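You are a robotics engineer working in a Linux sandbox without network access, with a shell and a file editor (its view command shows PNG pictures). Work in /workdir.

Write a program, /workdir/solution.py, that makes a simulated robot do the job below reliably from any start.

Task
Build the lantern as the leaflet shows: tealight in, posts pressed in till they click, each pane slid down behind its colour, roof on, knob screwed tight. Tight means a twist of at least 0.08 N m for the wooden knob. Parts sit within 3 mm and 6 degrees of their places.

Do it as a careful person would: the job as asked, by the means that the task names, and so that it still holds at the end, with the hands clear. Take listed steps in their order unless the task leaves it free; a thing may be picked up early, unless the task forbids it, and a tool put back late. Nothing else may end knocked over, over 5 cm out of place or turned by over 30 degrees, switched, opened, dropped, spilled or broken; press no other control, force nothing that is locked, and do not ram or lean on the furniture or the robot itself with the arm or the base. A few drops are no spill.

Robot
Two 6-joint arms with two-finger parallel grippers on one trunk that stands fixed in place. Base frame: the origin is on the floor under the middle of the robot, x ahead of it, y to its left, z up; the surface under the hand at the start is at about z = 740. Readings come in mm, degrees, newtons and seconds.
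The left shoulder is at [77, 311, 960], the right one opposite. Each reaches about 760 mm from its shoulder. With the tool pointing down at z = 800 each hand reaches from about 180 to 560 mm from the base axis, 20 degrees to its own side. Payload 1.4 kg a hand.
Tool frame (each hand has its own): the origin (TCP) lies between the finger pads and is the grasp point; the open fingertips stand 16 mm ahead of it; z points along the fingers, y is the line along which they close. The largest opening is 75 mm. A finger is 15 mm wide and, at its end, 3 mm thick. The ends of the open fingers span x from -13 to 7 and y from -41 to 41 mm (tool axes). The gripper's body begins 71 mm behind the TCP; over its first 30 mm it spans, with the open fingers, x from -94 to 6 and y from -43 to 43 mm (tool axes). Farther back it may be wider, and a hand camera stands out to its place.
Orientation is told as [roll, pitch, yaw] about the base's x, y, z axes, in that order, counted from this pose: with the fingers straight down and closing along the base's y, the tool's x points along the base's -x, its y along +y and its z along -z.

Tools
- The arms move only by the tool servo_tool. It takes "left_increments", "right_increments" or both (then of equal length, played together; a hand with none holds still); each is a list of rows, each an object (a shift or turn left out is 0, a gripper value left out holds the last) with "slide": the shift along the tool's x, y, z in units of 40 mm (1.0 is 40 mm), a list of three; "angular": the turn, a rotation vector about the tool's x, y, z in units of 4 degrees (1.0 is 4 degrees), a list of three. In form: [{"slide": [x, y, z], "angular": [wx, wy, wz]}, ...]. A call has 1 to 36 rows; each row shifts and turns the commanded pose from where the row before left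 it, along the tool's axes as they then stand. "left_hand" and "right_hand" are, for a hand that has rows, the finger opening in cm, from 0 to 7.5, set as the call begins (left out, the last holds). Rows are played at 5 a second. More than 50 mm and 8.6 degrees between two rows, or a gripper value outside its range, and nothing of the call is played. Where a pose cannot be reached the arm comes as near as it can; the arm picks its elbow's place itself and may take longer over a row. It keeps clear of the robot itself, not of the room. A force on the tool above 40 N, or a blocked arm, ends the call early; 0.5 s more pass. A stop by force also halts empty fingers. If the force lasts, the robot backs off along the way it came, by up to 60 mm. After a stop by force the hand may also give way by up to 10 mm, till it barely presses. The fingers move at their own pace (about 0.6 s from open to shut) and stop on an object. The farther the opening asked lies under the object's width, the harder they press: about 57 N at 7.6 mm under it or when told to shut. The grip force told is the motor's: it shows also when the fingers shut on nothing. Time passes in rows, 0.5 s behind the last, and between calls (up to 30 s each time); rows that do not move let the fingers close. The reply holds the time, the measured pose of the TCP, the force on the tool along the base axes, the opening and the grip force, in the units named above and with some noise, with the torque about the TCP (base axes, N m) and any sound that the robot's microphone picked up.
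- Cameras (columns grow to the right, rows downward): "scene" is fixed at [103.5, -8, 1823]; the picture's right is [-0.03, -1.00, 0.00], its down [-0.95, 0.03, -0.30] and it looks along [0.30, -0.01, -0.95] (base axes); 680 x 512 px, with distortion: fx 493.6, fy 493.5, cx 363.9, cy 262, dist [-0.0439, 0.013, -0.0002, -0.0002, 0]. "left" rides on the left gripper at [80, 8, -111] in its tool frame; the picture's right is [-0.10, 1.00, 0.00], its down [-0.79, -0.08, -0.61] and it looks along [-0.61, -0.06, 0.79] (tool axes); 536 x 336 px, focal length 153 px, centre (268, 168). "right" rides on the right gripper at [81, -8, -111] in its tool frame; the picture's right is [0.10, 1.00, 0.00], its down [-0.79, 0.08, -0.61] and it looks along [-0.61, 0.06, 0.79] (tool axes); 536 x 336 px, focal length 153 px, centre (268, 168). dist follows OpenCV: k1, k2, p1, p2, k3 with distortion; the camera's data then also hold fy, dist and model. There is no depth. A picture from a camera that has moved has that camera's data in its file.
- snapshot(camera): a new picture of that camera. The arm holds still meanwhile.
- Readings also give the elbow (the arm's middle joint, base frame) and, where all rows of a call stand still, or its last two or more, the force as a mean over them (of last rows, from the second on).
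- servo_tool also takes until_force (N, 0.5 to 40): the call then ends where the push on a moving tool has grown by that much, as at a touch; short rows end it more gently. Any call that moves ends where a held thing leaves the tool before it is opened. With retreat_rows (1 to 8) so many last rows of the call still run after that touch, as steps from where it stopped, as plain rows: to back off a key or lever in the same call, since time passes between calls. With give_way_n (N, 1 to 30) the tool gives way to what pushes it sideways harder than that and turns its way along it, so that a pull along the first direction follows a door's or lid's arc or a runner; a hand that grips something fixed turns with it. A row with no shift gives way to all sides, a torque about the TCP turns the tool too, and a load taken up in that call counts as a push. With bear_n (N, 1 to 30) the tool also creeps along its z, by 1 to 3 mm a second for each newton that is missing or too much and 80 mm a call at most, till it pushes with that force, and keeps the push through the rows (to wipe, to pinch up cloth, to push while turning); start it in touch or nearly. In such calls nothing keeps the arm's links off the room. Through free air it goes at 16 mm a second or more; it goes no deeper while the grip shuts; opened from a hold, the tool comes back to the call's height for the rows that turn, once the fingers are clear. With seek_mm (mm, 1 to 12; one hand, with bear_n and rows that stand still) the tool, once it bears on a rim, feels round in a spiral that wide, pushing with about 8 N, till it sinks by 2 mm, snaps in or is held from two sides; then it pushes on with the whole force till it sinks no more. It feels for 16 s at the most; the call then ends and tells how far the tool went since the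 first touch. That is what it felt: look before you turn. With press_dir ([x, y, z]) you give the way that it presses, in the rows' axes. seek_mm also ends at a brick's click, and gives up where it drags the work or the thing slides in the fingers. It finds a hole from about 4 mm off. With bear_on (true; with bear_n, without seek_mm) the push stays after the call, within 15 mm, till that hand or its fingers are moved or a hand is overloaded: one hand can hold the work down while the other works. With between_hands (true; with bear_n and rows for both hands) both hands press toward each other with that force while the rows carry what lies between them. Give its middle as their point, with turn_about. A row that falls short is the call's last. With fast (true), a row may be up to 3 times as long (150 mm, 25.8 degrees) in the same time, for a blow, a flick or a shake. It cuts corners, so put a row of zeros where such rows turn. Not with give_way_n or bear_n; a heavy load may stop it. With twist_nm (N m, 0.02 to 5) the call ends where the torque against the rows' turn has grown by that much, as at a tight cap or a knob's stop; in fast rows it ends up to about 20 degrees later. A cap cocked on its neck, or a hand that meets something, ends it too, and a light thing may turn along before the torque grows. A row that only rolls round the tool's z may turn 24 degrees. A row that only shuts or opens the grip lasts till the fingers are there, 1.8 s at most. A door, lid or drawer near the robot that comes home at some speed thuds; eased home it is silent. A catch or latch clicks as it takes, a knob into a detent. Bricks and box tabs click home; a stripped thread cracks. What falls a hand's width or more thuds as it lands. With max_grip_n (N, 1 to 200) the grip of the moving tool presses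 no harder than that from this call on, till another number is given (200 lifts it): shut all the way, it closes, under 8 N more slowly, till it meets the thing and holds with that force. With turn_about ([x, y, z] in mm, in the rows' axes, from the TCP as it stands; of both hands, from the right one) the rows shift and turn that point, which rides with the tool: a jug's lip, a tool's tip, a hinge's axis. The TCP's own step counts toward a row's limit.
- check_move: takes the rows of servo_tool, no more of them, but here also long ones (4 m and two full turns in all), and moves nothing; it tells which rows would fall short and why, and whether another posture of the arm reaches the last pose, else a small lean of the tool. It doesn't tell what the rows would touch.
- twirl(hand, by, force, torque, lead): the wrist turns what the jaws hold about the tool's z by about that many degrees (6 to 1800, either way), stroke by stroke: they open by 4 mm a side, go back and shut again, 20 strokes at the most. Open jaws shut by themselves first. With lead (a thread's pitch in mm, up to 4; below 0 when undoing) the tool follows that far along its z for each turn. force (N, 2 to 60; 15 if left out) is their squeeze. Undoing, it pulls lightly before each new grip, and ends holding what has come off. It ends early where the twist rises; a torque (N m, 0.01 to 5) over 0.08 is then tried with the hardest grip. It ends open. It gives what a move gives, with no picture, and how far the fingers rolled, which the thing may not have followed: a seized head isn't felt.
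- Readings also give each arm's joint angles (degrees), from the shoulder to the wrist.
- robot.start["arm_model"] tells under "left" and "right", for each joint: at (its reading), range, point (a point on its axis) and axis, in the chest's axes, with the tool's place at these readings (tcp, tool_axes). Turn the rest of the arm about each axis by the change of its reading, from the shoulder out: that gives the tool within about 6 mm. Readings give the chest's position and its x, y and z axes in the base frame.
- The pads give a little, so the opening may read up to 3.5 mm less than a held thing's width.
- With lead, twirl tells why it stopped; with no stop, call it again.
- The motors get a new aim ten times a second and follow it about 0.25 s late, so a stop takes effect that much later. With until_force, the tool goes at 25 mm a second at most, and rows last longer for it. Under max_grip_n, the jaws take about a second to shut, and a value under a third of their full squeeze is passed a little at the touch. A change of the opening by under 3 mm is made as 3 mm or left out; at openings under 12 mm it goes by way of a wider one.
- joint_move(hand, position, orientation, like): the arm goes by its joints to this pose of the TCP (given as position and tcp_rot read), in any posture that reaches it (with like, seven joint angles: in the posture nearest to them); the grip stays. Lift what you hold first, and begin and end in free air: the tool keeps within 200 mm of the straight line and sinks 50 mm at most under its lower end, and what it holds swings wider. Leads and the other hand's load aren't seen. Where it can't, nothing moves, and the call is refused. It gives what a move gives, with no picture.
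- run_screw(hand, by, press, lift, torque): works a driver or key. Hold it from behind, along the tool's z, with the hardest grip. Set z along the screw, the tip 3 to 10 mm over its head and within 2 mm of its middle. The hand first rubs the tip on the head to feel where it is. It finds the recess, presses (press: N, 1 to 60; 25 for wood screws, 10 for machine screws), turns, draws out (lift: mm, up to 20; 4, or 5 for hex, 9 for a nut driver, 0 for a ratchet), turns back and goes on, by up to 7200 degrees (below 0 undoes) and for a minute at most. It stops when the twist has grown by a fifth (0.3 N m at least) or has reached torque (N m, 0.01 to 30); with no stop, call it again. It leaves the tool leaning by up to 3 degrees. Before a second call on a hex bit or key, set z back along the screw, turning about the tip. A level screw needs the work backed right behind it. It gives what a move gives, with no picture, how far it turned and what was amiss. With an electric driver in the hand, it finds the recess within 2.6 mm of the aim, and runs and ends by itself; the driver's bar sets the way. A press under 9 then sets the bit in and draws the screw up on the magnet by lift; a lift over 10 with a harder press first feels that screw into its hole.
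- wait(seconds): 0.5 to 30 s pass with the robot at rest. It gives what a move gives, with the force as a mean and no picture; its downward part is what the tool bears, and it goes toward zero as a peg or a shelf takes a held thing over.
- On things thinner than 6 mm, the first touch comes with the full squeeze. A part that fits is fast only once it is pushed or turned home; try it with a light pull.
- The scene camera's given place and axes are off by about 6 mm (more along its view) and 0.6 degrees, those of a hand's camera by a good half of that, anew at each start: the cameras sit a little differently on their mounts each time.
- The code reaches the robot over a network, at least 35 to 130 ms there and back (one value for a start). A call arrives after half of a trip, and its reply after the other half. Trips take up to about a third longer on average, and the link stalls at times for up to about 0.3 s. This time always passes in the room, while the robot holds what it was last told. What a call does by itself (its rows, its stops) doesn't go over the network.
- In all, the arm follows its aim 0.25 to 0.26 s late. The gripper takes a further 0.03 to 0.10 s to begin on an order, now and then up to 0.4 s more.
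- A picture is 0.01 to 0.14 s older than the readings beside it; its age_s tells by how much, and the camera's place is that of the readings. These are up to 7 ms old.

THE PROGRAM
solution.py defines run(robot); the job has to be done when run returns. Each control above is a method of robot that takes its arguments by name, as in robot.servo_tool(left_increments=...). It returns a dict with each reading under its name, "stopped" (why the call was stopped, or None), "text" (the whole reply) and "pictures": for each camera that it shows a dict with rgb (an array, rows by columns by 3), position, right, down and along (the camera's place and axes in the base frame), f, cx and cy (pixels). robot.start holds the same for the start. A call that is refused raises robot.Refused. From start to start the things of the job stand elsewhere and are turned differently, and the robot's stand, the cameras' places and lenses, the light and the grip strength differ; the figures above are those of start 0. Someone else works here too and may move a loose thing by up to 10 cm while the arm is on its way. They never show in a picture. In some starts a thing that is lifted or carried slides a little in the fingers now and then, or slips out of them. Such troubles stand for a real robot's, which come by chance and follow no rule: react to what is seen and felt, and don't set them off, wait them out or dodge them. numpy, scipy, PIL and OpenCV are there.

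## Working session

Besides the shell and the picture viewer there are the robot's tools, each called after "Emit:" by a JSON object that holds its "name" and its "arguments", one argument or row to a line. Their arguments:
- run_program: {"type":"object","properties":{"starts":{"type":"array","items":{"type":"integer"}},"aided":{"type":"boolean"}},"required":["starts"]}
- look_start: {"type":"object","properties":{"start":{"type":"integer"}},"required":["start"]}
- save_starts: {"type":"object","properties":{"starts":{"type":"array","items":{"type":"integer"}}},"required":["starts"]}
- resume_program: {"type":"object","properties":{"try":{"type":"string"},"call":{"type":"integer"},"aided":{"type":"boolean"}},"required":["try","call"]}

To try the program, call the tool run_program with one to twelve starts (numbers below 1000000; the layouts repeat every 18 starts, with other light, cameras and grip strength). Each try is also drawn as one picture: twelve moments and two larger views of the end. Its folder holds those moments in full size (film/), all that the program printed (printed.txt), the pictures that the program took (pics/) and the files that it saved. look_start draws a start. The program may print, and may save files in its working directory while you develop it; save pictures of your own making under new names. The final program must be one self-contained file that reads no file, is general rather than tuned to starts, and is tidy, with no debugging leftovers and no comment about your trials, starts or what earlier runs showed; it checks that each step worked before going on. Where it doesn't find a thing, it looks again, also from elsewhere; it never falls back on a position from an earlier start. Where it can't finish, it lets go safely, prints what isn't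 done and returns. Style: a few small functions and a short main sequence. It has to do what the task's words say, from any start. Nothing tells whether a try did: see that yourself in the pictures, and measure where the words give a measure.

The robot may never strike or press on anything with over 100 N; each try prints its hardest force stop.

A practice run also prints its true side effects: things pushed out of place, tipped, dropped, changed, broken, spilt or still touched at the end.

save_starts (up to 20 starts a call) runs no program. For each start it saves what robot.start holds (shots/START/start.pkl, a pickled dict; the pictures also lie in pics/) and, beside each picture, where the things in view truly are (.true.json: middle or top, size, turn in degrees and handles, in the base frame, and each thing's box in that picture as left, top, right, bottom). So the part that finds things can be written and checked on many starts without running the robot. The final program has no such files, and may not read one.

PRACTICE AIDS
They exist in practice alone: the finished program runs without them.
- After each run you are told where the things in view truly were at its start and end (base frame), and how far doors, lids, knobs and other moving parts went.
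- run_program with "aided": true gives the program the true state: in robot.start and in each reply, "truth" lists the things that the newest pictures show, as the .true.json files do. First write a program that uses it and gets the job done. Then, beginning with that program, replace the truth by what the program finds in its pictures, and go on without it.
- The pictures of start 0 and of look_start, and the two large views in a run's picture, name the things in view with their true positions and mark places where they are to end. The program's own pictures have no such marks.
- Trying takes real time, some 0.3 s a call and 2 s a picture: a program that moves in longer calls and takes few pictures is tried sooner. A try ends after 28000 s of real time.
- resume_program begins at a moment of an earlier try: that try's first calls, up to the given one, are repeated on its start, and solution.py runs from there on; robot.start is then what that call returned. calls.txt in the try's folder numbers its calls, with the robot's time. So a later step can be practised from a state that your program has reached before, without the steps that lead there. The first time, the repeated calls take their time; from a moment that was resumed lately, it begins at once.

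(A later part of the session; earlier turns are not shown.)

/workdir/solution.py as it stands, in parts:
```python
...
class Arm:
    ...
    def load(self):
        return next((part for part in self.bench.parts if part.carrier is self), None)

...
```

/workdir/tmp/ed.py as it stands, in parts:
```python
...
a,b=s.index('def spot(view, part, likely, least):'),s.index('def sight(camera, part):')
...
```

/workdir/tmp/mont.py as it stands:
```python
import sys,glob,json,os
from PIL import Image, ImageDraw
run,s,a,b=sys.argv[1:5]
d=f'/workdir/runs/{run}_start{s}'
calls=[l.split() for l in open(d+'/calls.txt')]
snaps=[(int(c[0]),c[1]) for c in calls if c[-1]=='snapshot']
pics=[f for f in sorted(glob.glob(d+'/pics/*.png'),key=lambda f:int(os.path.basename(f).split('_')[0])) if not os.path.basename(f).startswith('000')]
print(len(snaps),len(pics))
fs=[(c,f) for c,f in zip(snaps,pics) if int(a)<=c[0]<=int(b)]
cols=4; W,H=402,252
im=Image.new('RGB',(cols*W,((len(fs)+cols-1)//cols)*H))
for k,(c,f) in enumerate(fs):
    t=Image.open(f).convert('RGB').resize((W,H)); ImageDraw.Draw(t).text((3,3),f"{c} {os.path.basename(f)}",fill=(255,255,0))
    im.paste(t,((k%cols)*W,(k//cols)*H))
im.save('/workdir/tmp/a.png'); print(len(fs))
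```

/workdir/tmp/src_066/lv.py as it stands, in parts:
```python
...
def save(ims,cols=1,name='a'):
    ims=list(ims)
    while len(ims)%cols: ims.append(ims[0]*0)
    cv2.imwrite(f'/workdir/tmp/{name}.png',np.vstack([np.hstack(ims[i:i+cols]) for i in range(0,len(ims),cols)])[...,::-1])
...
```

Emit:
{"name": "run_program", "arguments": {
  "starts": [312,313,314,315,316,317,318,319,320,321,322,323],
  "aided": false
}}

```text
start 312: the program ran to its end; ended at 913 s after 598 calls; force stops 0; side effects: none; picture: runs/067_start312/film.png
truly, at the start (base frame, mm): beeswax tealight middle [570.0, -458.0, 747.0], turned 67.0 degrees; red glass pane middle [442.0, -265.0, 798.0], turned -90.0 degrees; blue glass pane middle [542.0, -150.0, 798.0], turned -90.0 degrees; yellow glass pane middle [442.0, -155.0, 798.0], turned -90.0 degrees; green glass pane middle [542.0, -260.0, 798.0], turned -90.0 degrees; lantern roof middle [449.0, 230.0, 777.0], turned -82.0 degrees; grooved lantern post middle [553.0, 325.0, 807.0], turned -90.0 degrees; grooved lantern post middle [553.0, 265.0, 807.0], turned -90.0 degrees; grooved lantern post middle [553.0, 205.0, 807.0], turned -90.0 degrees; grooved lantern post middle [553.0, 145.0, 807.0], turned -90.0 degrees; wooden knob middle [487.0, 395.0, 762.0], turned 161.0 degrees; purple moon cloth middle [418.0, 605.0, 763.0], its own corners [[350.0, 643.0, 740.0], [337.0, 532.0, 741.0], [557.0, 514.0, 740.0], [476.0, 714.0, 740.0]], 38% lying open
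truly, at the end (base frame, mm): red glass pane middle [443.0, 9.0, 818.0], turned -90.0 degrees; blue glass pane middle [486.0, -35.0, 818.0], turned -180.0 degrees; lantern roof middle [487.0, 9.0, 891.0], turned -89.0 degrees; grooved lantern post middle [443.0, 53.0, 814.0], turned -90.0 degrees; grooved lantern post middle [443.0, -35.0, 814.0], turned -90.0 degrees; grooved lantern post middle [531.0, -35.0, 814.0], turned -90.0 degrees; wooden knob middle [487.0, 9.0, 927.0], turned -166.0 degrees; slate lantern base middle [487.0, 9.0, 759.0], turned -90.0 degrees; lantern board middle [486.0, 10.0, 752.0], turned -90.0 degrees; lantern leaflet middle [716.0, 85.0, 873.0], turned -91.0 degrees
The lantern is built.

start 313: the program ran to its end; ended at 912 s after 599 calls; force stops 0; side effects: none; picture: runs/067_start313/film.png
truly, at the start (base frame, mm): beeswax tealight middle [525.0, -405.0, 756.0], turned -90.0 degrees; red glass pane middle [442.0, -315.0, 798.0], turned -90.0 degrees; blue glass pane middle [542.0, -200.0, 798.0], turned -90.0 degrees; yellow glass pane middle [442.0, -205.0, 798.0], turned -90.0 degrees; green glass pane middle [542.0, -310.0, 798.0], turned -90.0 degrees; lantern roof middle [433.0, 194.0, 777.0], turned 4.0 degrees; grooved lantern post middle [553.0, 275.0, 807.0], turned -90.0 degrees; grooved lantern post middle [553.0, 215.0, 807.0], turned -90.0 degrees; grooved lantern post middle [553.0, 155.0, 807.0], turned -90.0 degrees; grooved lantern post middle [553.0, 95.0, 807.0], turned -90.0 degrees; wooden knob middle [495.0, 392.0, 753.0], turned 23.0 degrees; purple moon cloth middle [418.0, 555.0, 763.0], its own corners [[350.0, 593.0, 740.0], [337.0, 482.0, 741.0], [557.0,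 464.0, 740.0], [476.0, 664.0, 740.0]], 38% lying open
truly, at the end (base frame, mm): red glass pane middle [443.0, -41.0, 818.0], turned -90.0 degrees; blue glass pane middle [487.0, -85.0, 818.0], turned -180.0 degrees; lantern roof middle [487.0, -41.0, 891.0], turned 1.0 degrees; grooved lantern post middle [443.0, 3.0, 814.0], turned -90.0 degrees; grooved lantern post middle [443.0, -85.0, 814.0], turned -90.0 degrees; grooved lantern post middle [531.0, -85.0, 814.0], turned -90.0 degrees; wooden knob middle [487.0, -41.0, 927.0], turned 155.0 degrees; slate lantern base middle [487.0, -41.0, 759.0], turned -90.0 degrees; lantern board middle [486.0, -41.0, 752.0], turned -90.0 degrees; lantern leaflet middle [711.0, -51.0, 873.0], turned -92.0 degrees
The lantern is built.

start 314: the program ran to its end; ended at 854 s after 595 calls; force stops 0; side effects: none; picture: runs/067_start314/film.png
truly, at the start (base frame, mm): beeswax tealight middle [525.0, -355.0, 756.0], turned -90.0 degrees; red glass pane middle [442.0, -265.0, 798.0], turned -90.0 degrees; blue glass pane middle [542.0, -150.0, 798.0], turned -90.0 degrees; yellow glass pane middle [442.0, -155.0, 798.0], turned -90.0 degrees; green glass pane middle [542.0, -260.0, 798.0], turned -90.0 degrees; lantern roof middle [449.0, 230.0, 777.0], turned -82.0 degrees; grooved lantern post middle [553.0, 325.0, 807.0], turned -90.0 degrees; grooved lantern post middle [553.0, 265.0, 807.0], turned -90.0 degrees; grooved lantern post middle [553.0, 205.0, 807.0], turned -90.0 degrees; grooved lantern post middle [553.0, 145.0, 807.0], turned -90.0 degrees; wooden knob middle [505.0, 380.0, 766.0], turned -90.0 degrees; purple moon cloth middle [418.0, 605.0, 763.0], its own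 corners [[350.0, 643.0, 740.0], [337.0, 532.0, 741.0], [557.0, 514.0, 740.0], [476.0, 714.0, 740.0]], 38% lying open
truly, at the end (base frame, mm): red glass pane middle [443.0, 9.0, 818.0], turned -90.0 degrees; blue glass pane middle [486.0, -35.0, 818.0], turned -180.0 degrees; lantern roof middle [487.0, 9.0, 891.0], turned -89.0 degrees; grooved lantern post middle [443.0, 53.0, 814.0], turned -91.0 degrees; grooved lantern post middle [443.0, -35.0, 814.0], turned -90.0 degrees; grooved lantern post middle [531.0, -35.0, 814.0], turned -91.0 degrees; wooden knob middle [487.0, 9.0, 927.0], turned -71.0 degrees; slate lantern base middle [487.0, 9.0, 759.0], turned -90.0 degrees; lantern board middle [486.0, 10.0, 752.0], turned -90.0 degrees; lantern leaflet middle [713.0, 17.0, 873.0], turned -91.0 degrees
The lantern is built.

start 315: the program ran to its end; ended at 948 s after 647 calls; force stops 0; side effects: none; picture: runs/067_start315/film.png
truly, at the start (base frame, mm): beeswax tealight middle [490.0, -386.0, 756.0], turned 2.0 degrees; red glass pane middle [392.0, -315.0, 798.0], turned -90.0 degrees; blue glass pane middle [492.0, -200.0, 798.0], turned -90.0 degrees; yellow glass pane middle [392.0, -205.0, 798.0], turned -90.0 degrees; green glass pane middle [492.0, -310.0, 798.0], turned -90.0 degrees; lantern roof middle [395.0, 191.0, 777.0], turned -127.0 degrees; grooved lantern post middle [503.0, 275.0, 807.0], turned -90.0 degrees; grooved lantern post middle [503.0, 215.0, 807.0], turned -90.0 degrees; grooved lantern post middle [503.0, 155.0, 807.0], turned -90.0 degrees; grooved lantern post middle [503.0, 95.0, 807.0], turned -90.0 degrees; wooden knob middle [452.0, 302.0, 762.0], turned -19.0 degrees;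 purple moon cloth middle [368.0, 555.0, 763.0], its own corners [[300.0, 593.0, 740.0], [287.0, 482.0, 741.0], [507.0, 464.0, 740.0], [426.0, 664.0, 740.0]], 38% lying open
truly, at the end (base frame, mm): red glass pane middle [393.0, -41.0, 818.0], turned -90.0 degrees; blue glass pane middle [436.0, -85.0, 818.0], turned 180.0 degrees; green glass pane middle [436.0, 2.0, 818.0], turned 180.0 degrees; lantern roof middle [436.0, -41.0, 891.0], turned -179.0 degrees; grooved lantern post middle [393.0, 3.0, 814.0], turned -91.0 degrees; grooved lantern post middle [392.0, -85.0, 814.0], turned -90.0 degrees; grooved lantern post middle [481.0, 3.0, 814.0], turned -90.0 degrees; grooved lantern post middle [480.0, -85.0, 814.0], turned 180.0 degrees; wooden knob middle [436.0, -41.0, 927.0], turned -179.0 degrees; slate lantern base middle [436.0, -41.0, 759.0], turned -90.0 degrees; lantern board middle [436.0, -41.0, 752.0], turned -90.0 degrees; lantern leaflet middle [670.0, 4.0, 873.0], turned -91.0 degrees
The lantern is built.

start 316: the program ran to its end; ended at 873 s after 592 calls; force stops 0; side effects: none; picture: runs/067_start316/film.png
truly, at the start (base frame, mm): beeswax tealight middle [572.0, -417.0, 747.0], turned 124.0 degrees; red glass pane middle [442.0, -265.0, 798.0], turned -90.0 degrees; blue glass pane middle [542.0, -150.0, 798.0], turned -90.0 degrees; yellow glass pane middle [442.0, -155.0, 798.0], turned -90.0 degrees; green glass pane middle [542.0, -260.0, 798.0], turned -90.0 degrees; lantern roof middle [449.0, 230.0, 777.0], turned -82.0 degrees; grooved lantern post middle [553.0, 325.0, 807.0], turned -90.0 degrees; grooved lantern post middle [553.0, 265.0, 807.0], turned -90.0 degrees; grooved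 lantern post middle [553.0, 205.0, 807.0], turned -90.0 degrees; grooved lantern post middle [553.0, 145.0, 807.0], turned -90.0 degrees; wooden knob middle [503.0, 444.0, 753.0], turned 98.0 degrees; purple moon cloth middle [418.0, 605.0, 763.0], its own corners [[350.0, 643.0, 740.0], [337.0, 532.0, 741.0], [557.0, 514.0, 740.0], [476.0, 714.0, 740.0]], 38% lying open
truly, at the end (base frame, mm): red glass pane middle [443.0, 9.0, 818.0], turned -90.0 degrees; blue glass pane middle [486.0, -35.0, 818.0], turned -180.0 degrees; green glass pane middle [487.0, 53.0, 818.0], turned -180.0 degrees; lantern roof middle [487.0, 9.0, 891.0], turned -89.0 degrees; grooved lantern post middle [443.0, 53.0, 814.0], turned -90.0 degrees; grooved lantern post middle [443.0, -35.0, 814.0], turned -90.0 degrees; grooved lantern post middle [531.0, 53.0, 814.0], turned -90.0 degrees; grooved lantern post middle [531.0, -35.0, 814.0], turned 180.0 degrees; wooden knob middle [487.0, 9.0, 927.0], turned 92.0 degrees; slate lantern base middle [487.0, 9.0, 759.0], turned -90.0 degrees; lantern board middle [486.0, 9.0, 752.0], turned -90.0 degrees; lantern leaflet middle [724.0, 13.0, 873.0], turned -88.0 degrees
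The lantern is built.

start 317: the program ran to its end; ended at 874 s after 591 calls; force stops 0; side effects: none; picture: runs/067_start317/film.png
truly, at the start (base frame, mm): beeswax tealight middle [567.0, -467.0, 747.0], turned -112.0 degrees; red glass pane middle [442.0, -265.0, 798.0], turned -90.0 degrees; blue glass pane middle [542.0, -150.0, 798.0], turned -90.0 degrees; yellow glass pane middle [442.0, -155.0, 798.0], turned -90.0 degrees; green glass pane middle [542.0, -260.0, 798.0], turned -90.0 degrees; lantern roof middle [449.0, 230.0, 777.0], turned -82.0 degrees; grooved lantern post middle [553.0, 325.0, 807.0], turned -90.0 degrees; grooved lantern post middle [553.0, 265.0, 807.0], turned -90.0 degrees; grooved lantern post middle [553.0, 205.0, 807.0], turned -90.0 degrees; grooved lantern post middle [553.0, 145.0, 807.0], turned -90.0 degrees; wooden knob middle [496.0, 343.0, 762.0], turned 116.0 degrees; purple moon cloth middle [418.0, 605.0, 763.0], its own corners [[350.0, 643.0, 740.0], [337.0, 532.0, 741.0], [557.0, 514.0, 740.0], [476.0, 714.0, 740.0]], 38% lying open
truly, at the end (base frame, mm): red glass pane middle [443.0, 9.0, 818.0], turned -90.0 degrees; blue glass pane middle [487.0, -35.0, 818.0], turned 180.0 degrees; lantern roof middle [487.0, 9.0, 891.0], turned 1.0 degrees; grooved lantern post middle [443.0, 53.0, 814.0], turned -90.0 degrees; grooved lantern post middle [443.0, -35.0, 814.0], turned -90.0 degrees; grooved lantern post middle [531.0, -35.0, 814.0], turned -90.0 degrees; wooden knob middle [487.0, 9.0, 927.0], turned 179.0 degrees; slate lantern base middle [487.0, 9.0, 759.0], turned -90.0 degrees; lantern board middle [486.0, 9.0, 752.0], turned -90.0 degrees; lantern leaflet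 middle [727.0, 56.0, 873.0], turned -91.0 degrees
The lantern is built.

start 318: the program ran to its end; ended at 987 s after 690 calls; force stops 0; side effects: none; picture: runs/067_start318/film.png
truly, at the start (base frame, mm): beeswax tealight middle [413.0, -453.0, 747.0], turned -86.0 degrees; red glass pane middle [442.0, -265.0, 798.0], turned -90.0 degrees; blue glass pane middle [542.0, -150.0, 798.0], turned -90.0 degrees; yellow glass pane middle [442.0, -155.0, 798.0], turned -90.0 degrees; green glass pane middle [542.0, -260.0, 798.0], turned -90.0 degrees; lantern roof middle [449.0, 230.0, 777.0], turned -82.0 degrees; grooved lantern post middle [553.0, 325.0, 807.0], turned -90.0 degrees; grooved lantern post middle [553.0, 265.0, 807.0], turned -90.0 degrees; grooved lantern post middle [553.0, 205.0, 807.0], turned -90.0 degrees; grooved lantern post middle [553.0, 145.0, 807.0], turned -90.0 degrees; wooden knob middle [493.0, 391.0, 762.0], turned 45.0 degrees; purple moon cloth middle [418.0, 605.0, 763.0], its own corners [[350.0, 643.0, 740.0], [337.0, 532.0, 741.0], [557.0, 514.0, 740.0], [476.0, 714.0, 740.0]], 38% lying open
truly, at the end (base frame, mm): red glass pane middle [443.0, 10.0, 818.0], turned -90.0 degrees; blue glass pane middle [486.0, -34.0, 818.0], turned -180.0 degrees; lantern roof middle [486.0, 10.0, 891.0], turned 0.0 degrees; grooved lantern post middle [442.0, 54.0, 814.0], turned -90.0 degrees; grooved lantern post middle [442.0, -34.0, 814.0], turned -90.0 degrees; grooved lantern post middle [530.0, -34.0, 814.0], turned -90.0 degrees; wooden knob middle [486.0, 10.0, 927.0], turned -153.0 degrees; slate lantern base middle [486.0, 10.0, 759.0], turned -90.0 degrees; lantern board middle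 [486.0, 10.0, 752.0], turned -90.0 degrees; lantern leaflet middle [719.0, 85.0, 873.0], turned -91.0 degrees
the tealight does not sit in its place; trying again
The lantern is built.

start 319: the program ran to its end; ended at 897 s after 621 calls; force stops 0; side effects: none; picture: runs/067_start319/film.png
truly, at the start (base frame, mm): beeswax tealight middle [525.0, -355.0, 756.0], turned -90.0 degrees; red glass pane middle [442.0, -265.0, 798.0], turned -90.0 degrees; blue glass pane middle [542.0, -150.0, 798.0], turned -90.0 degrees; yellow glass pane middle [442.0, -155.0, 798.0], turned -90.0 degrees; green glass pane middle [542.0, -260.0, 798.0], turned -90.0 degrees; lantern roof middle [449.0, 230.0, 777.0], turned -82.0 degrees; grooved lantern post middle [553.0, 325.0, 807.0], turned -90.0 degrees; grooved lantern post middle [553.0, 265.0, 807.0], turned -90.0 degrees; grooved lantern post middle [553.0, 205.0, 807.0], turned -90.0 degrees; grooved lantern post middle [553.0, 145.0, 807.0], turned -90.0 degrees; wooden knob middle [505.0, 380.0, 766.0], turned -90.0 degrees; purple moon cloth middle [418.0, 605.0, 763.0], its own corners [[350.0, 643.0, 740.0], [337.0, 532.0, 741.0], [557.0, 514.0, 740.0], [476.0, 714.0, 740.0]], 38% lying open
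truly, at the end (base frame, mm): red glass pane middle [443.0, 9.0, 818.0], turned -90.0 degrees; blue glass pane middle [488.0, -35.0, 818.0], turned -180.0 degrees; lantern roof middle [487.0, 9.0, 891.0], turned -89.0 degrees; grooved lantern post middle [443.0, 52.0, 814.0], turned -90.0 degrees; grooved lantern post middle [443.0, -36.0, 814.0], turned -92.0 degrees; grooved lantern post middle [531.0, -35.0, 814.0], turned -90.0 degrees; wooden knob middle [487.0, 9.0, 927.0], turned -76.0 degrees; slate lantern base middle [487.0, 8.0, 759.0], turned -90.0 degrees; lantern board middle [486.0, 9.0, 752.0], turned -90.0 degrees; lantern leaflet middle [721.0, 62.0, 873.0], turned -91.0 degrees
The lantern is built.

start 320: the program ran to its end; ended at 902 s after 600 calls; force stops 0; side effects: none; picture: runs/067_start320/film.png
truly, at the start (base frame, mm): beeswax tealight middle [542.0, -376.0, 756.0], turned 125.0 degrees; red glass pane middle [442.0, -265.0, 798.0], turned -90.0 degrees; blue glass pane middle [542.0, -150.0, 798.0], turned -90.0 degrees; yellow glass pane middle [442.0, -155.0, 798.0], turned -90.0 degrees; green glass pane middle [542.0, -260.0, 798.0], turned -90.0 degrees; lantern roof middle [449.0, 230.0, 777.0], turned -82.0 degrees; grooved lantern post middle [553.0, 325.0, 807.0], turned -90.0 degrees; grooved lantern post middle [553.0, 265.0, 807.0], turned -90.0 degrees; grooved lantern post middle [553.0, 205.0, 807.0], turned -90.0 degrees; grooved lantern post middle [553.0, 145.0, 807.0], turned -90.0 degrees; wooden knob middle [498.0, 350.0, 762.0], turned -66.0 degrees; purple moon cloth middle [418.0, 605.0, 763.0], its own corners [[350.0, 643.0, 740.0], [337.0, 532.0, 741.0], [557.0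, 514.0, 740.0], [476.0, 714.0, 740.0]], 38% lying open
truly, at the end (base frame, mm): red glass pane middle [442.0, 9.0, 818.0], turned -90.0 degrees; blue glass pane middle [486.0, -35.0, 818.0], turned -180.0 degrees; green glass pane middle [487.0, 54.0, 818.0], turned -180.0 degrees; lantern roof middle [486.0, 9.0, 891.0], turned -89.0 degrees; grooved lantern post middle [442.0, 53.0, 814.0], turned -90.0 degrees; grooved lantern post middle [442.0, -35.0, 814.0], turned -90.0 degrees; grooved lantern post middle [530.0, 53.0, 814.0], turned -90.0 degrees; grooved lantern post middle [530.0, -35.0, 814.0], turned -90.0 degrees; wooden knob middle [486.0, 9.0, 927.0], turned -153.0 degrees; slate lantern base middle [486.0, 9.0, 759.0], turned -90.0 degrees; lantern board middle [486.0, 10.0, 752.0], turned -90.0 degrees; lantern leaflet middle [712.0, 8.0, 873.0], turned -91.0 degrees
The lantern is built.

start 321: the program ran to its end; ended at 941 s after 611 calls; force stops 0; side effects: none; picture: runs/067_start321/film.png
truly, at the start (base frame, mm): beeswax tealight middle [438.0, -445.0, 747.0], turned -28.0 degrees; red glass pane middle [442.0, -265.0, 798.0], turned -90.0 degrees; blue glass pane middle [542.0, -150.0, 798.0], turned -90.0 degrees; yellow glass pane middle [442.0, -155.0, 798.0], turned -90.0 degrees; green glass pane middle [542.0, -260.0, 798.0], turned -90.0 degrees; lantern roof middle [447.0, 247.0, 777.0], turned 101.0 degrees; grooved lantern post middle [553.0, 325.0, 807.0], turned -90.0 degrees; grooved lantern post middle [553.0, 265.0, 807.0], turned -90.0 degrees; grooved lantern post middle [553.0, 205.0, 807.0], turned -90.0 degrees; grooved lantern post middle [553.0, 145.0, 807.0], turned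 -90.0 degrees; wooden knob middle [502.0, 437.0, 753.0], turned -177.0 degrees; purple moon cloth middle [418.0, 605.0, 763.0], its own corners [[350.0, 643.0, 740.0], [337.0, 532.0, 741.0], [557.0, 514.0, 740.0], [476.0, 714.0, 740.0]], 38% lying open
truly, at the end (base frame, mm): red glass pane middle [443.0, 9.0, 818.0], turned -90.0 degrees; blue glass pane middle [487.0, -35.0, 818.0], turned 180.0 degrees; green glass pane middle [488.0, 54.0, 818.0], turned 180.0 degrees; lantern roof middle [487.0, 9.0, 891.0], turned 91.0 degrees; grooved lantern post middle [443.0, 53.0, 814.0], turned -91.0 degrees; grooved lantern post middle [443.0, -35.0, 814.0], turned -90.0 degrees; grooved lantern post middle [531.0, -35.0, 814.0], turned -90.0 degrees; wooden knob middle [487.0, 9.0, 927.0], turned -165.0 degrees; slate lantern base middle [487.0, 9.0, 759.0], turned -90.0 degrees; lantern board middle [486.0, 9.0, 752.0], turned -90.0 degrees; lantern leaflet middle [722.0, 31.0, 873.0], turned -90.0 degrees
The lantern is built.

start 322: the program ran to its end; ended at 880 s after 580 calls; force stops 0; side effects: none; picture: runs/067_start322/film.png
truly, at the start (base frame, mm): beeswax tealight middle [476.0, -462.0, 747.0], turned 174.0 degrees; red glass pane middle [442.0, -265.0, 798.0], turned -90.0 degrees; blue glass pane middle [542.0, -150.0, 798.0], turned -90.0 degrees; yellow glass pane middle [442.0, -155.0, 798.0], turned -90.0 degrees; green glass pane middle [542.0, -260.0, 798.0], turned -90.0 degrees; lantern roof middle [449.0, 230.0, 777.0], turned -82.0 degrees; grooved lantern post middle [553.0, 325.0, 807.0], turned -90.0 degrees; grooved lantern post middle [553.0, 265.0, 807.0], turned -90.0 degrees; grooved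 lantern post middle [553.0, 205.0, 807.0], turned -90.0 degrees; grooved lantern post middle [553.0, 145.0, 807.0], turned -90.0 degrees; wooden knob middle [505.0, 380.0, 766.0], turned -90.0 degrees; purple moon cloth middle [418.0, 605.0, 763.0], its own corners [[350.0, 643.0, 740.0], [337.0, 532.0, 741.0], [557.0, 514.0, 740.0], [476.0, 714.0, 740.0]], 38% lying open
truly, at the end (base frame, mm): red glass pane middle [443.0, 8.0, 818.0], turned -90.0 degrees; blue glass pane middle [487.0, -34.0, 818.0], turned -180.0 degrees; green glass pane middle [486.0, 54.0, 818.0], turned -180.0 degrees; lantern roof middle [487.0, 9.0, 891.0], turned -89.0 degrees; grooved lantern post middle [443.0, 53.0, 814.0], turned -90.0 degrees; grooved lantern post middle [443.0, -35.0, 814.0], turned -90.0 degrees; grooved lantern post middle [531.0, 53.0, 814.0], turned -90.0 degrees; grooved lantern post middle [531.0, -35.0, 814.0], turned -91.0 degrees; wooden knob middle [487.0, 9.0, 927.0], turned -55.0 degrees; slate lantern base middle [487.0, 9.0, 759.0], turned -90.0 degrees; lantern board middle [486.0, 9.0, 752.0], turned -90.0 degrees; lantern leaflet middle [716.0, 0.0, 873.0], turned -88.0 degrees
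The lantern is built.

start 323: the program ran to its end; ended at 958 s after 662 calls; force stops 0; side effects: none; picture: runs/067_start323/film.png
truly, at the start (base frame, mm): beeswax tealight middle [534.0, -398.0, 754.0], turned -126.0 degrees; red glass pane middle [442.0, -265.0, 798.0], turned -90.0 degrees; blue glass pane middle [542.0, -150.0, 798.0], turned -90.0 degrees; yellow glass pane middle [442.0, -155.0, 798.0], turned -90.0 degrees; green glass pane middle [542.0, -260.0, 798.0], turned -90.0 degrees; lantern roof middle [449.0, 230.0, 777.0], turned -82.0 degrees; grooved lantern post middle [553.0, 325.0, 807.0], turned -90.0 degrees; grooved lantern post middle [553.0, 265.0, 807.0], turned -90.0 degrees; grooved lantern post middle [553.0, 205.0, 807.0], turned -90.0 degrees; grooved lantern post middle [553.0, 145.0, 807.0], turned -90.0 degrees; wooden knob middle [494.0, 429.0, 753.0], turned 33.0 degrees; purple moon cloth middle [418.0, 605.0, 763.0], its own corners [[350.0, 643.0, 740.0], [337.0, 532.0, 741.0], [557.0, 514.0, 740.0], [476.0, 714.0, 740.0]], 38% lying open
truly, at the end (base frame, mm): red glass pane middle [442.0, 10.0, 818.0], turned -90.0 degrees; blue glass pane middle [486.0, -34.0, 818.0], turned 180.0 degrees; green glass pane middle [487.0, 54.0, 818.0], turned 180.0 degrees; lantern roof middle [487.0, 10.0, 891.0], turned -89.0 degrees; grooved lantern post middle [443.0, 54.0, 814.0], turned -90.0 degrees; grooved lantern post middle [442.0, -34.0, 814.0], turned -90.0 degrees; grooved lantern post middle [531.0, 53.0, 814.0], turned -90.0 degrees; grooved lantern post middle [530.0, -35.0, 814.0], turned -90.0 degrees; wooden knob middle [487.0, 10.0, 927.0], turned -167.0 degrees;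 slate lantern base middle [487.0, 10.0, 759.0], turned -90.0 degrees; lantern board middle [486.0, 10.0, 752.0], turned -90.0 degrees; lantern leaflet middle [718.0, 4.0, 873.0], turned -91.0 degrees
the tealight does not sit in its place; trying again
The lantern is built.
```

```bash
cd /workdir; cp solution.py tmp/solution_067.py; for s in 318 323; do echo == $s; awk '$1>20 && $1<=150{printf "%s:%d%s ", $1,$2,($4=="snapshot"?"P":"")}' runs/067_start$s/calls.txt | fold -w 220; echo; done
python tmp/mont.py 067 318 40 135; cp tmp/a.png tmp/b.png; python tmp/mont.py 067 323 40 135
```

```text
== 318
21:26 22:28 23:30 24:30P 25:32 26:33 27:33P 28:35 29:36P 30:37 31:37P 32:38 33:38P 34:39 35:40 36:41 37:44 38:46 39:46P 40:49 41:50 42:53 43:53P 44:53P 45:55 46:55P 47:55P 48:56 49:57 50:58 51:59 52:60 53:61 54:62 55:63 
56:64 57:65 58:67 59:68 60:68P 61:69P 62:70 63:71 64:72 65:72P 66:74 67:74P 68:77 69:77P 70:78 71:78P 72:79 73:79P 74:80 75:81 76:82 77:85 78:87 79:87P 80:87P 81:89 82:89P 83:89P 84:91 85:91P 86:91P 87:93 88:93 89:94 90:
95 91:96 92:97 93:98 94:99 95:100 96:102 97:103 98:104P 99:104P 100:107 101:113 102:116 103:116P 104:117 105:117P 106:119 107:119P 108:120 109:121 110:123 111:123P 112:125 113:125P 114:125P 115:127 116:127P 117:127P 118:
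129 119:129 120:130 121:131 122:132 123:133 124:134 125:135 126:136 127:137 128:138 129:140 130:141 131:142 132:143 133:146 134:147 135:149 136:150 137:151P 138:151P 139:152 140:154 141:154P 142:155 143:155P 144:157 145:
157P 146:158 147:158 148:159 149:161 150:163 
== 323
21:26 22:28 23:30 24:30P 25:32 26:32P 27:36 28:36P 29:37 30:37P 31:39 32:39P 33:39 34:40 35:41 36:44 37:46 38:46P 39:49 40:52 41:53 42:53P 43:54P 44:55 45:56P 46:56P 47:57 48:58 49:59 50:60 51:61 52:62 53:63 54:65 55:67 
56:67P 57:67P 58:68 59:70 60:71 61:71P 62:73 63:73P 64:75 65:75P 66:76 67:76P 68:78 69:78P 70:79 71:79 72:80 73:83 74:85 75:85P 76:85P 77:87 78:87P 79:87P 80:89 81:89P 82:89P 83:91 84:91 85:92 86:93 87:94 88:95 89:96 90:
97 91:98 92:99 93:101 94:102 95:103P 96:103P 97:106 98:112 99:115 100:115P 101:116 102:116P 103:117 104:117P 105:118 106:119 107:120 108:122 109:124 110:124P 111:126 112:126P 113:126P 114:128 115:128P 116:128P 117:129 11
8:130 119:131 120:132 121:133 122:134 123:134 124:136 125:137 126:137 127:139 128:140 129:141 130:142 131:145 132:145 133:147 134:149 135:149P 136:149P 137:150 138:153 139:153P 140:154 141:154P 142:155 143:155P 144:157 1
45:158 146:161 147:161P 148:162 149:162P 150:162P 
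172 172
27
164 164
28
```

View /workdir/tmp/b.png

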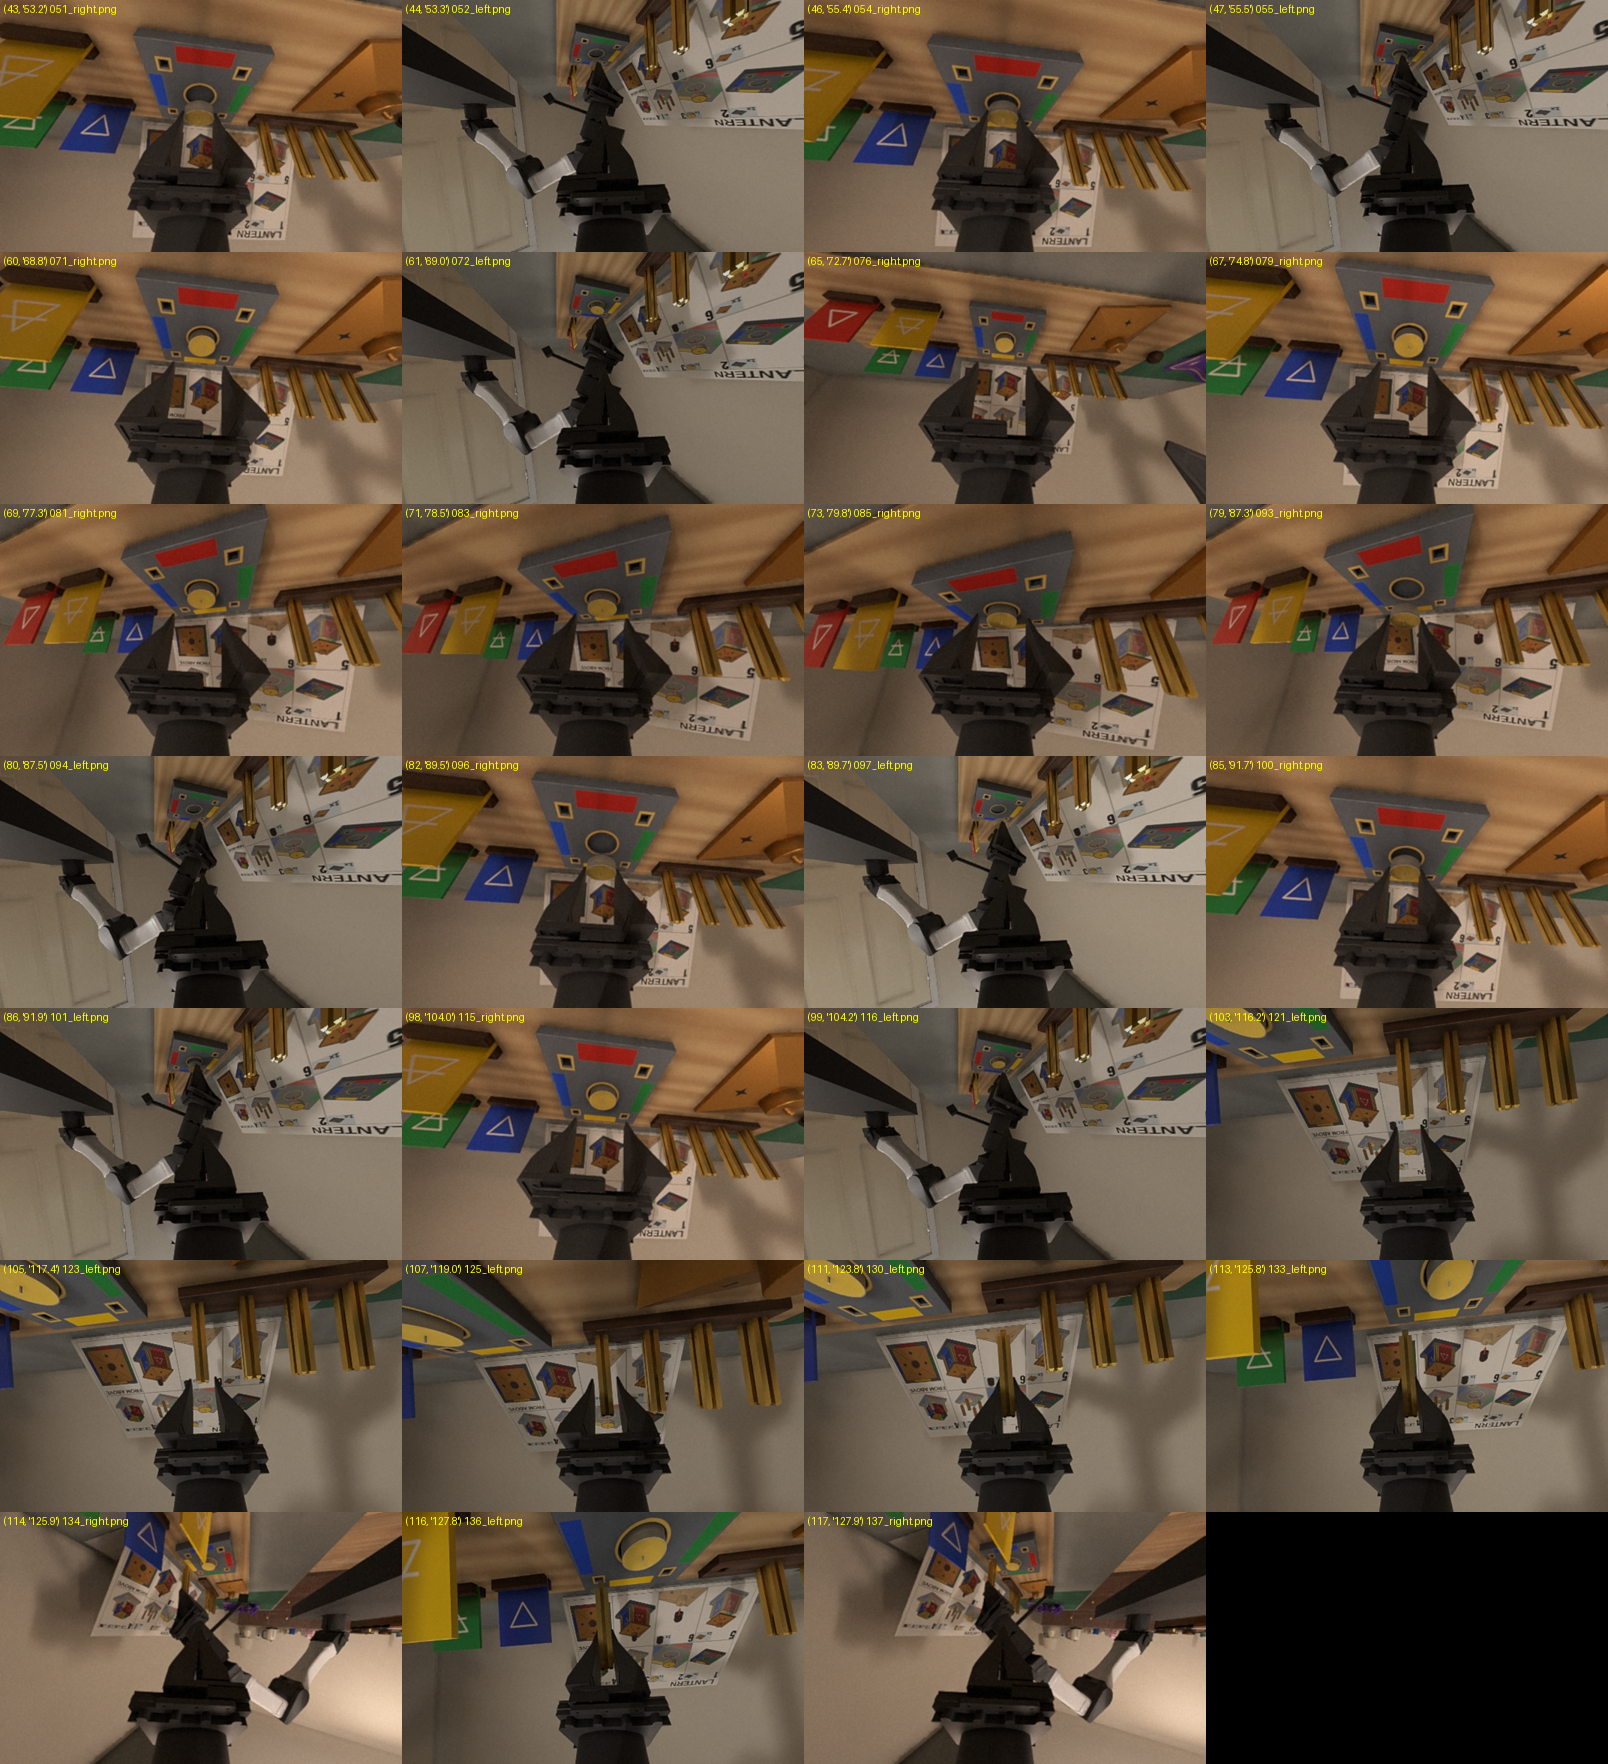

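View /workdir/tmp/a.png

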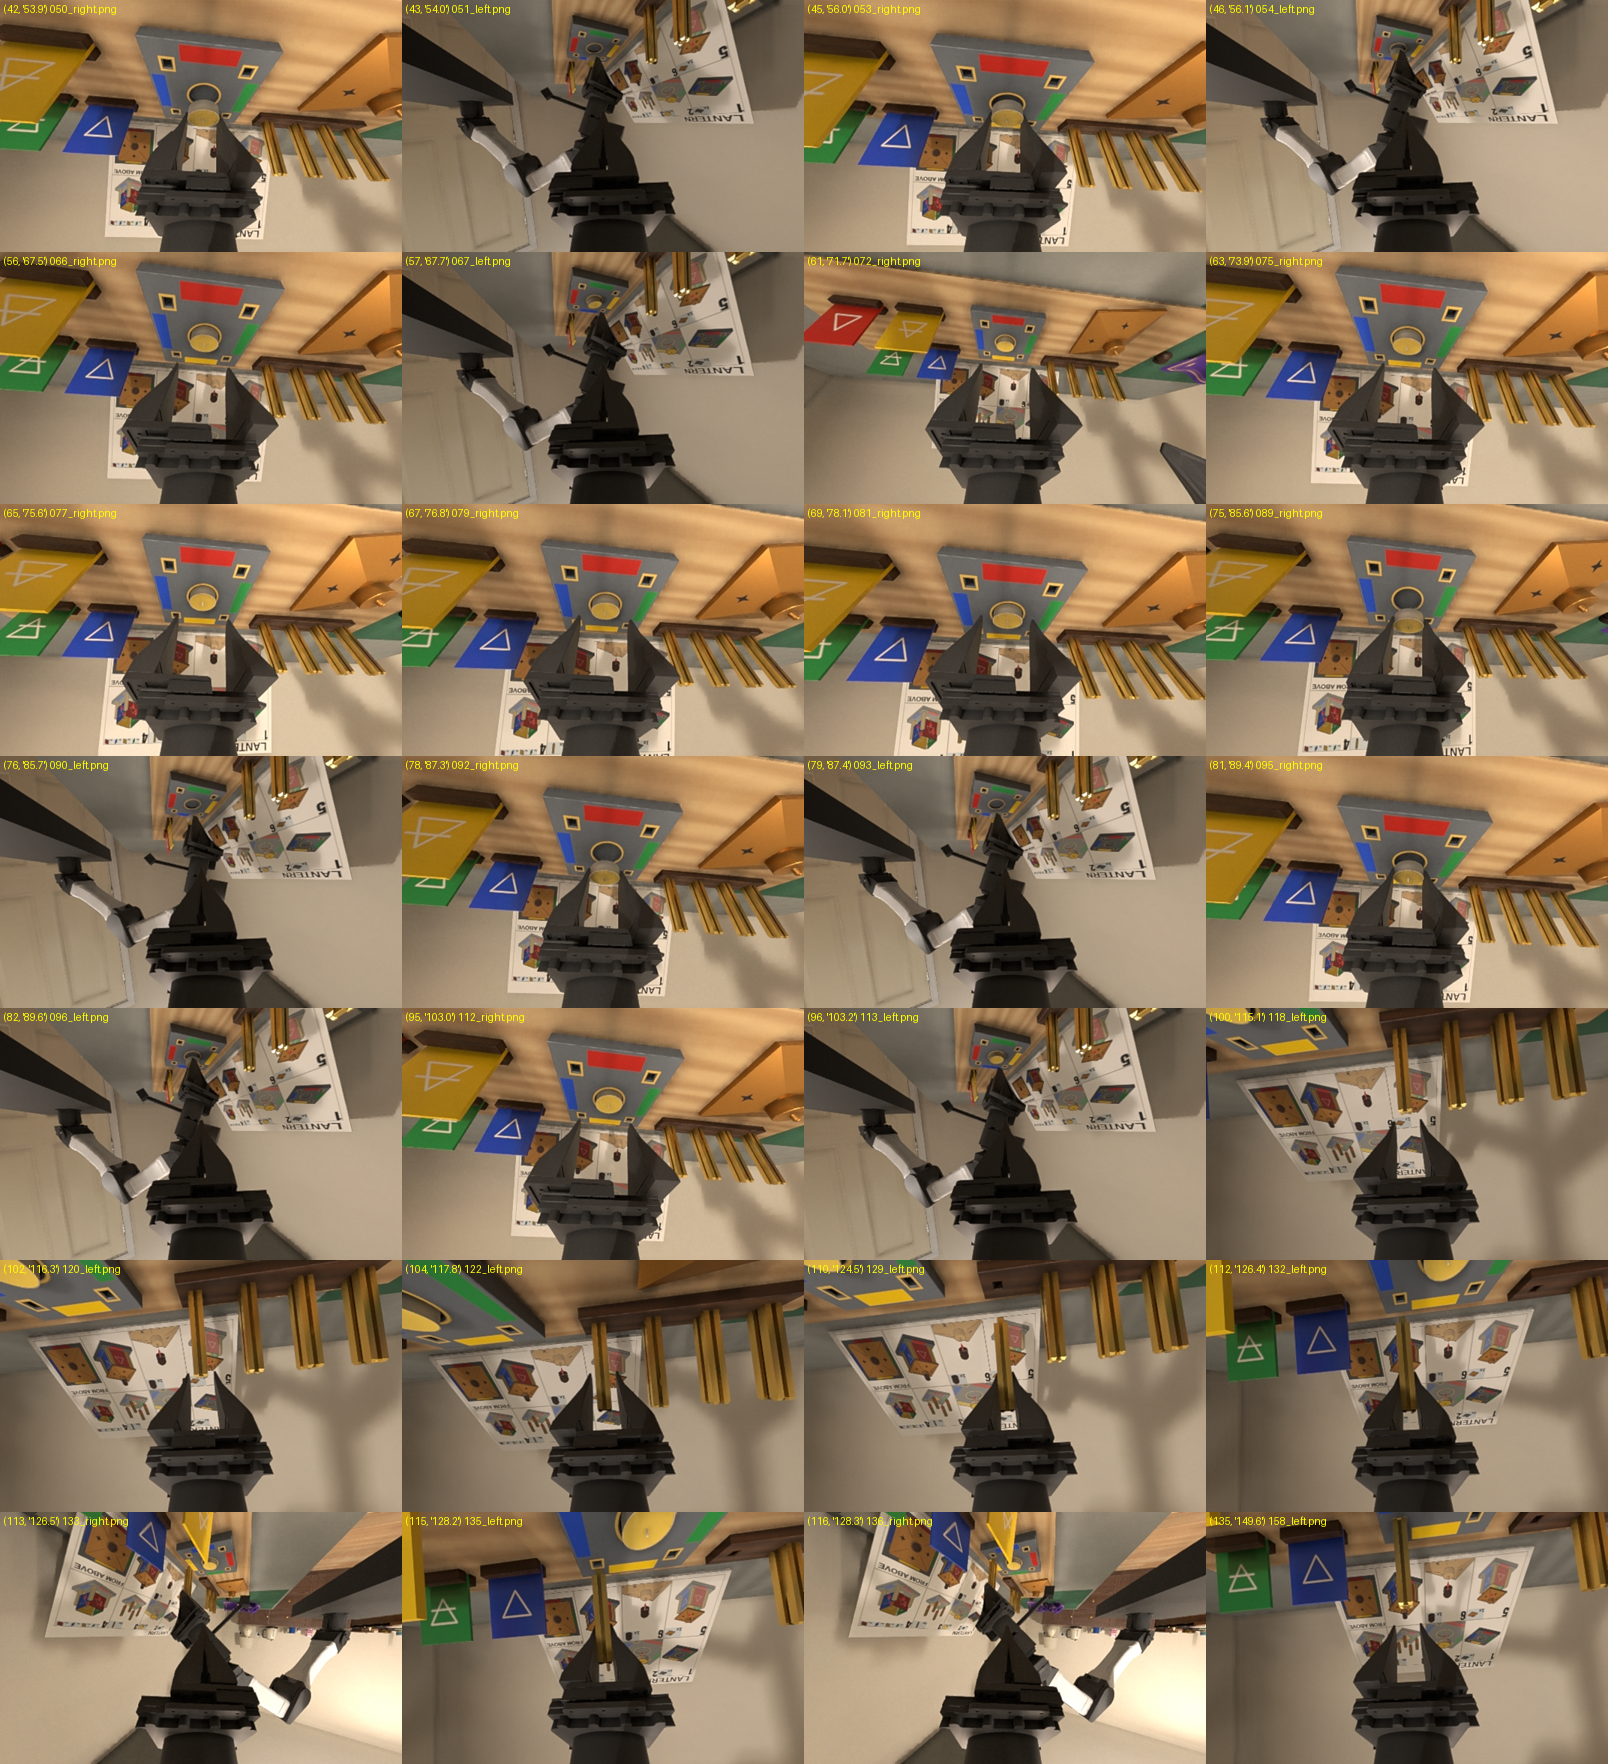

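```bash
cd /workdir; cat > tmp/mont3.py <<'E'
import sys,glob,os,json
import numpy as np
from PIL import Image, ImageDraw
run=sys.argv[1]; ds=sorted(glob.glob(f'/workdir/runs/{run}_start*'))
W=200
im=Image.new('RGB',(8*W,3*W))
for k,d in enumerate(ds):
    s=int(d[-3:])%18
    base=np.array([436 if s in (0,5,9) else 486, -40 if s in (7,9) else 10, 775.])
    pics=[f for f in sorted(glob.glob(d+'/pics/*.png'),key=lambda f:int(os.path.basename(f).split('_')[0])) if not os.path.basename(f).startswith('000')]
    cams=[json.load(open(f[:-4]+'.json')) for f in pics]
    def crop(i,p,r):
        c=cams[i]; v=p-np.array(c['position']); z=v@c['along']
        u,w=c['cx']+c['f']*(v@c['right'])/z, c['cy']+c['f']*(v@c['down'])/z; h=r*c['f']/z
        return Image.open(pics[i]).convert('RGB').crop((int(u-h),int(w-h),int(u+h),int(w+h))).resize((W,W),Image.LANCZOS)
    # last right-hand picture before the first run of left-only pictures: the tealight's check
    sides=''.join('L' if 'left' in f else 'R' for f in pics)
    i=sides.index('RLLLLL',12)
    # first left picture after the panes: the search for the roof
    j=sides.rindex('RRRR'); j=sides.index('RLLL',j)+2
    for n,(t,name) in enumerate(((crop(i,base,55),pics[i]),(crop(j,base+[0,0,50],120),pics[j]))):
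        ImageDraw.Draw(t).text((3,3),d[-3:]+' '+os.path.basename(name),fill=(255,255,255))
        im.paste(t,(((k%4)*2+n)*W,(k//4)*W))
im.save('/workdir/tmp/a.png')
E
python tmp/mont3.py 066; cp tmp/a.png tmp/b.png; python tmp/mont3.py 067; cmp solution.py runs/067_start312/solution.py && echo same; grep -n -E "truth|open\(|RESUME|pickle" solution.py
```

```text
same
```

View /workdir/tmp/a.png

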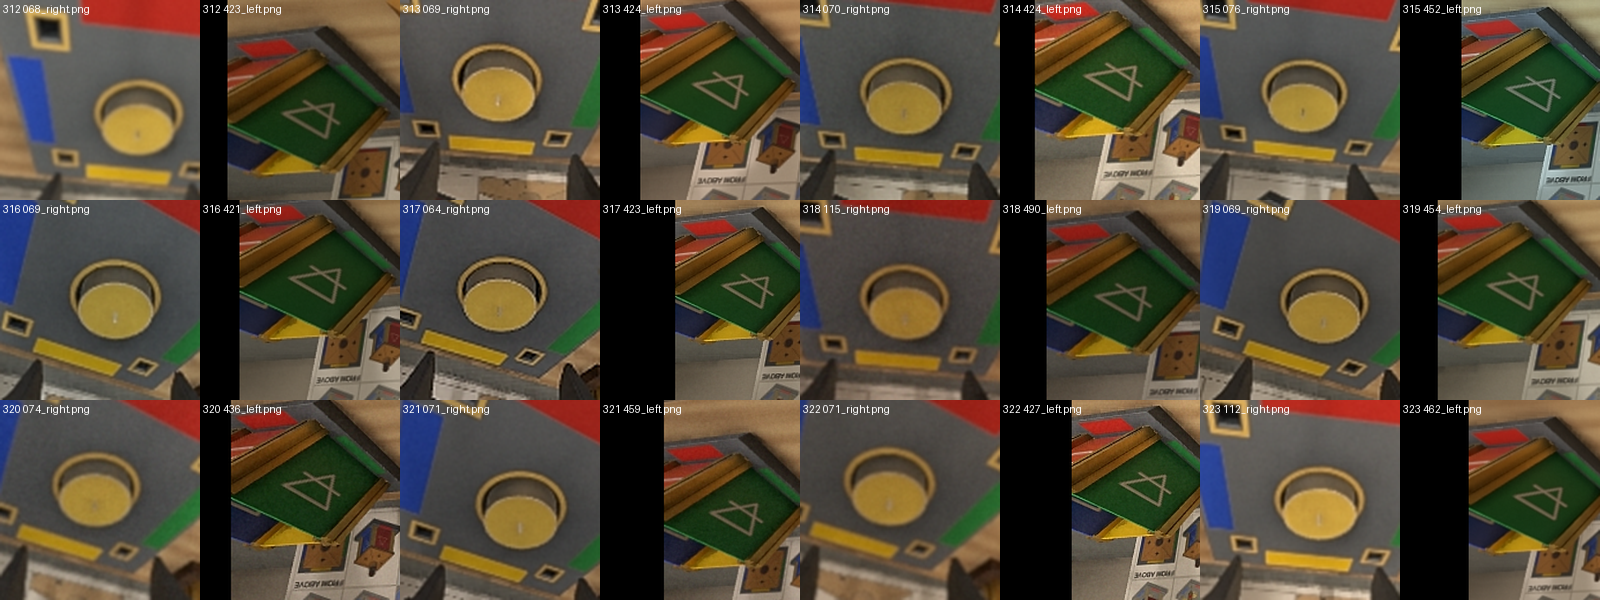

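View /workdir/tmp/b.png

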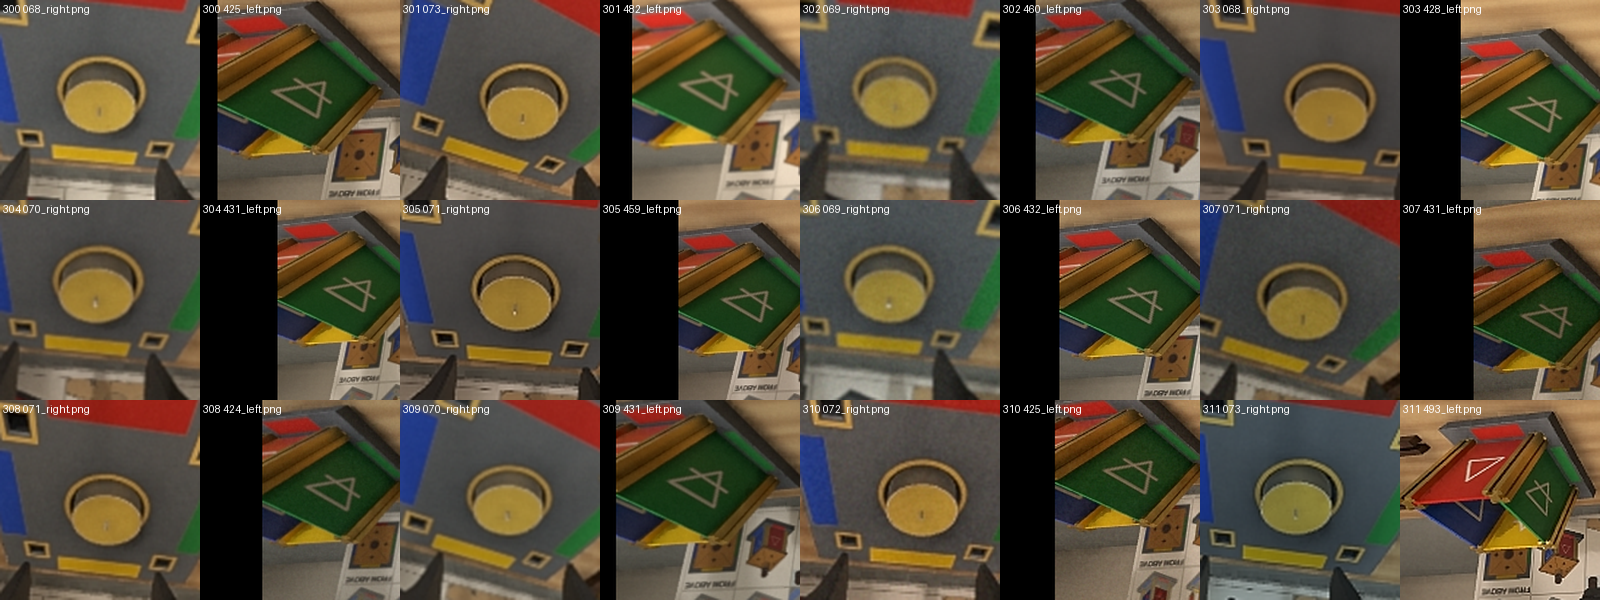

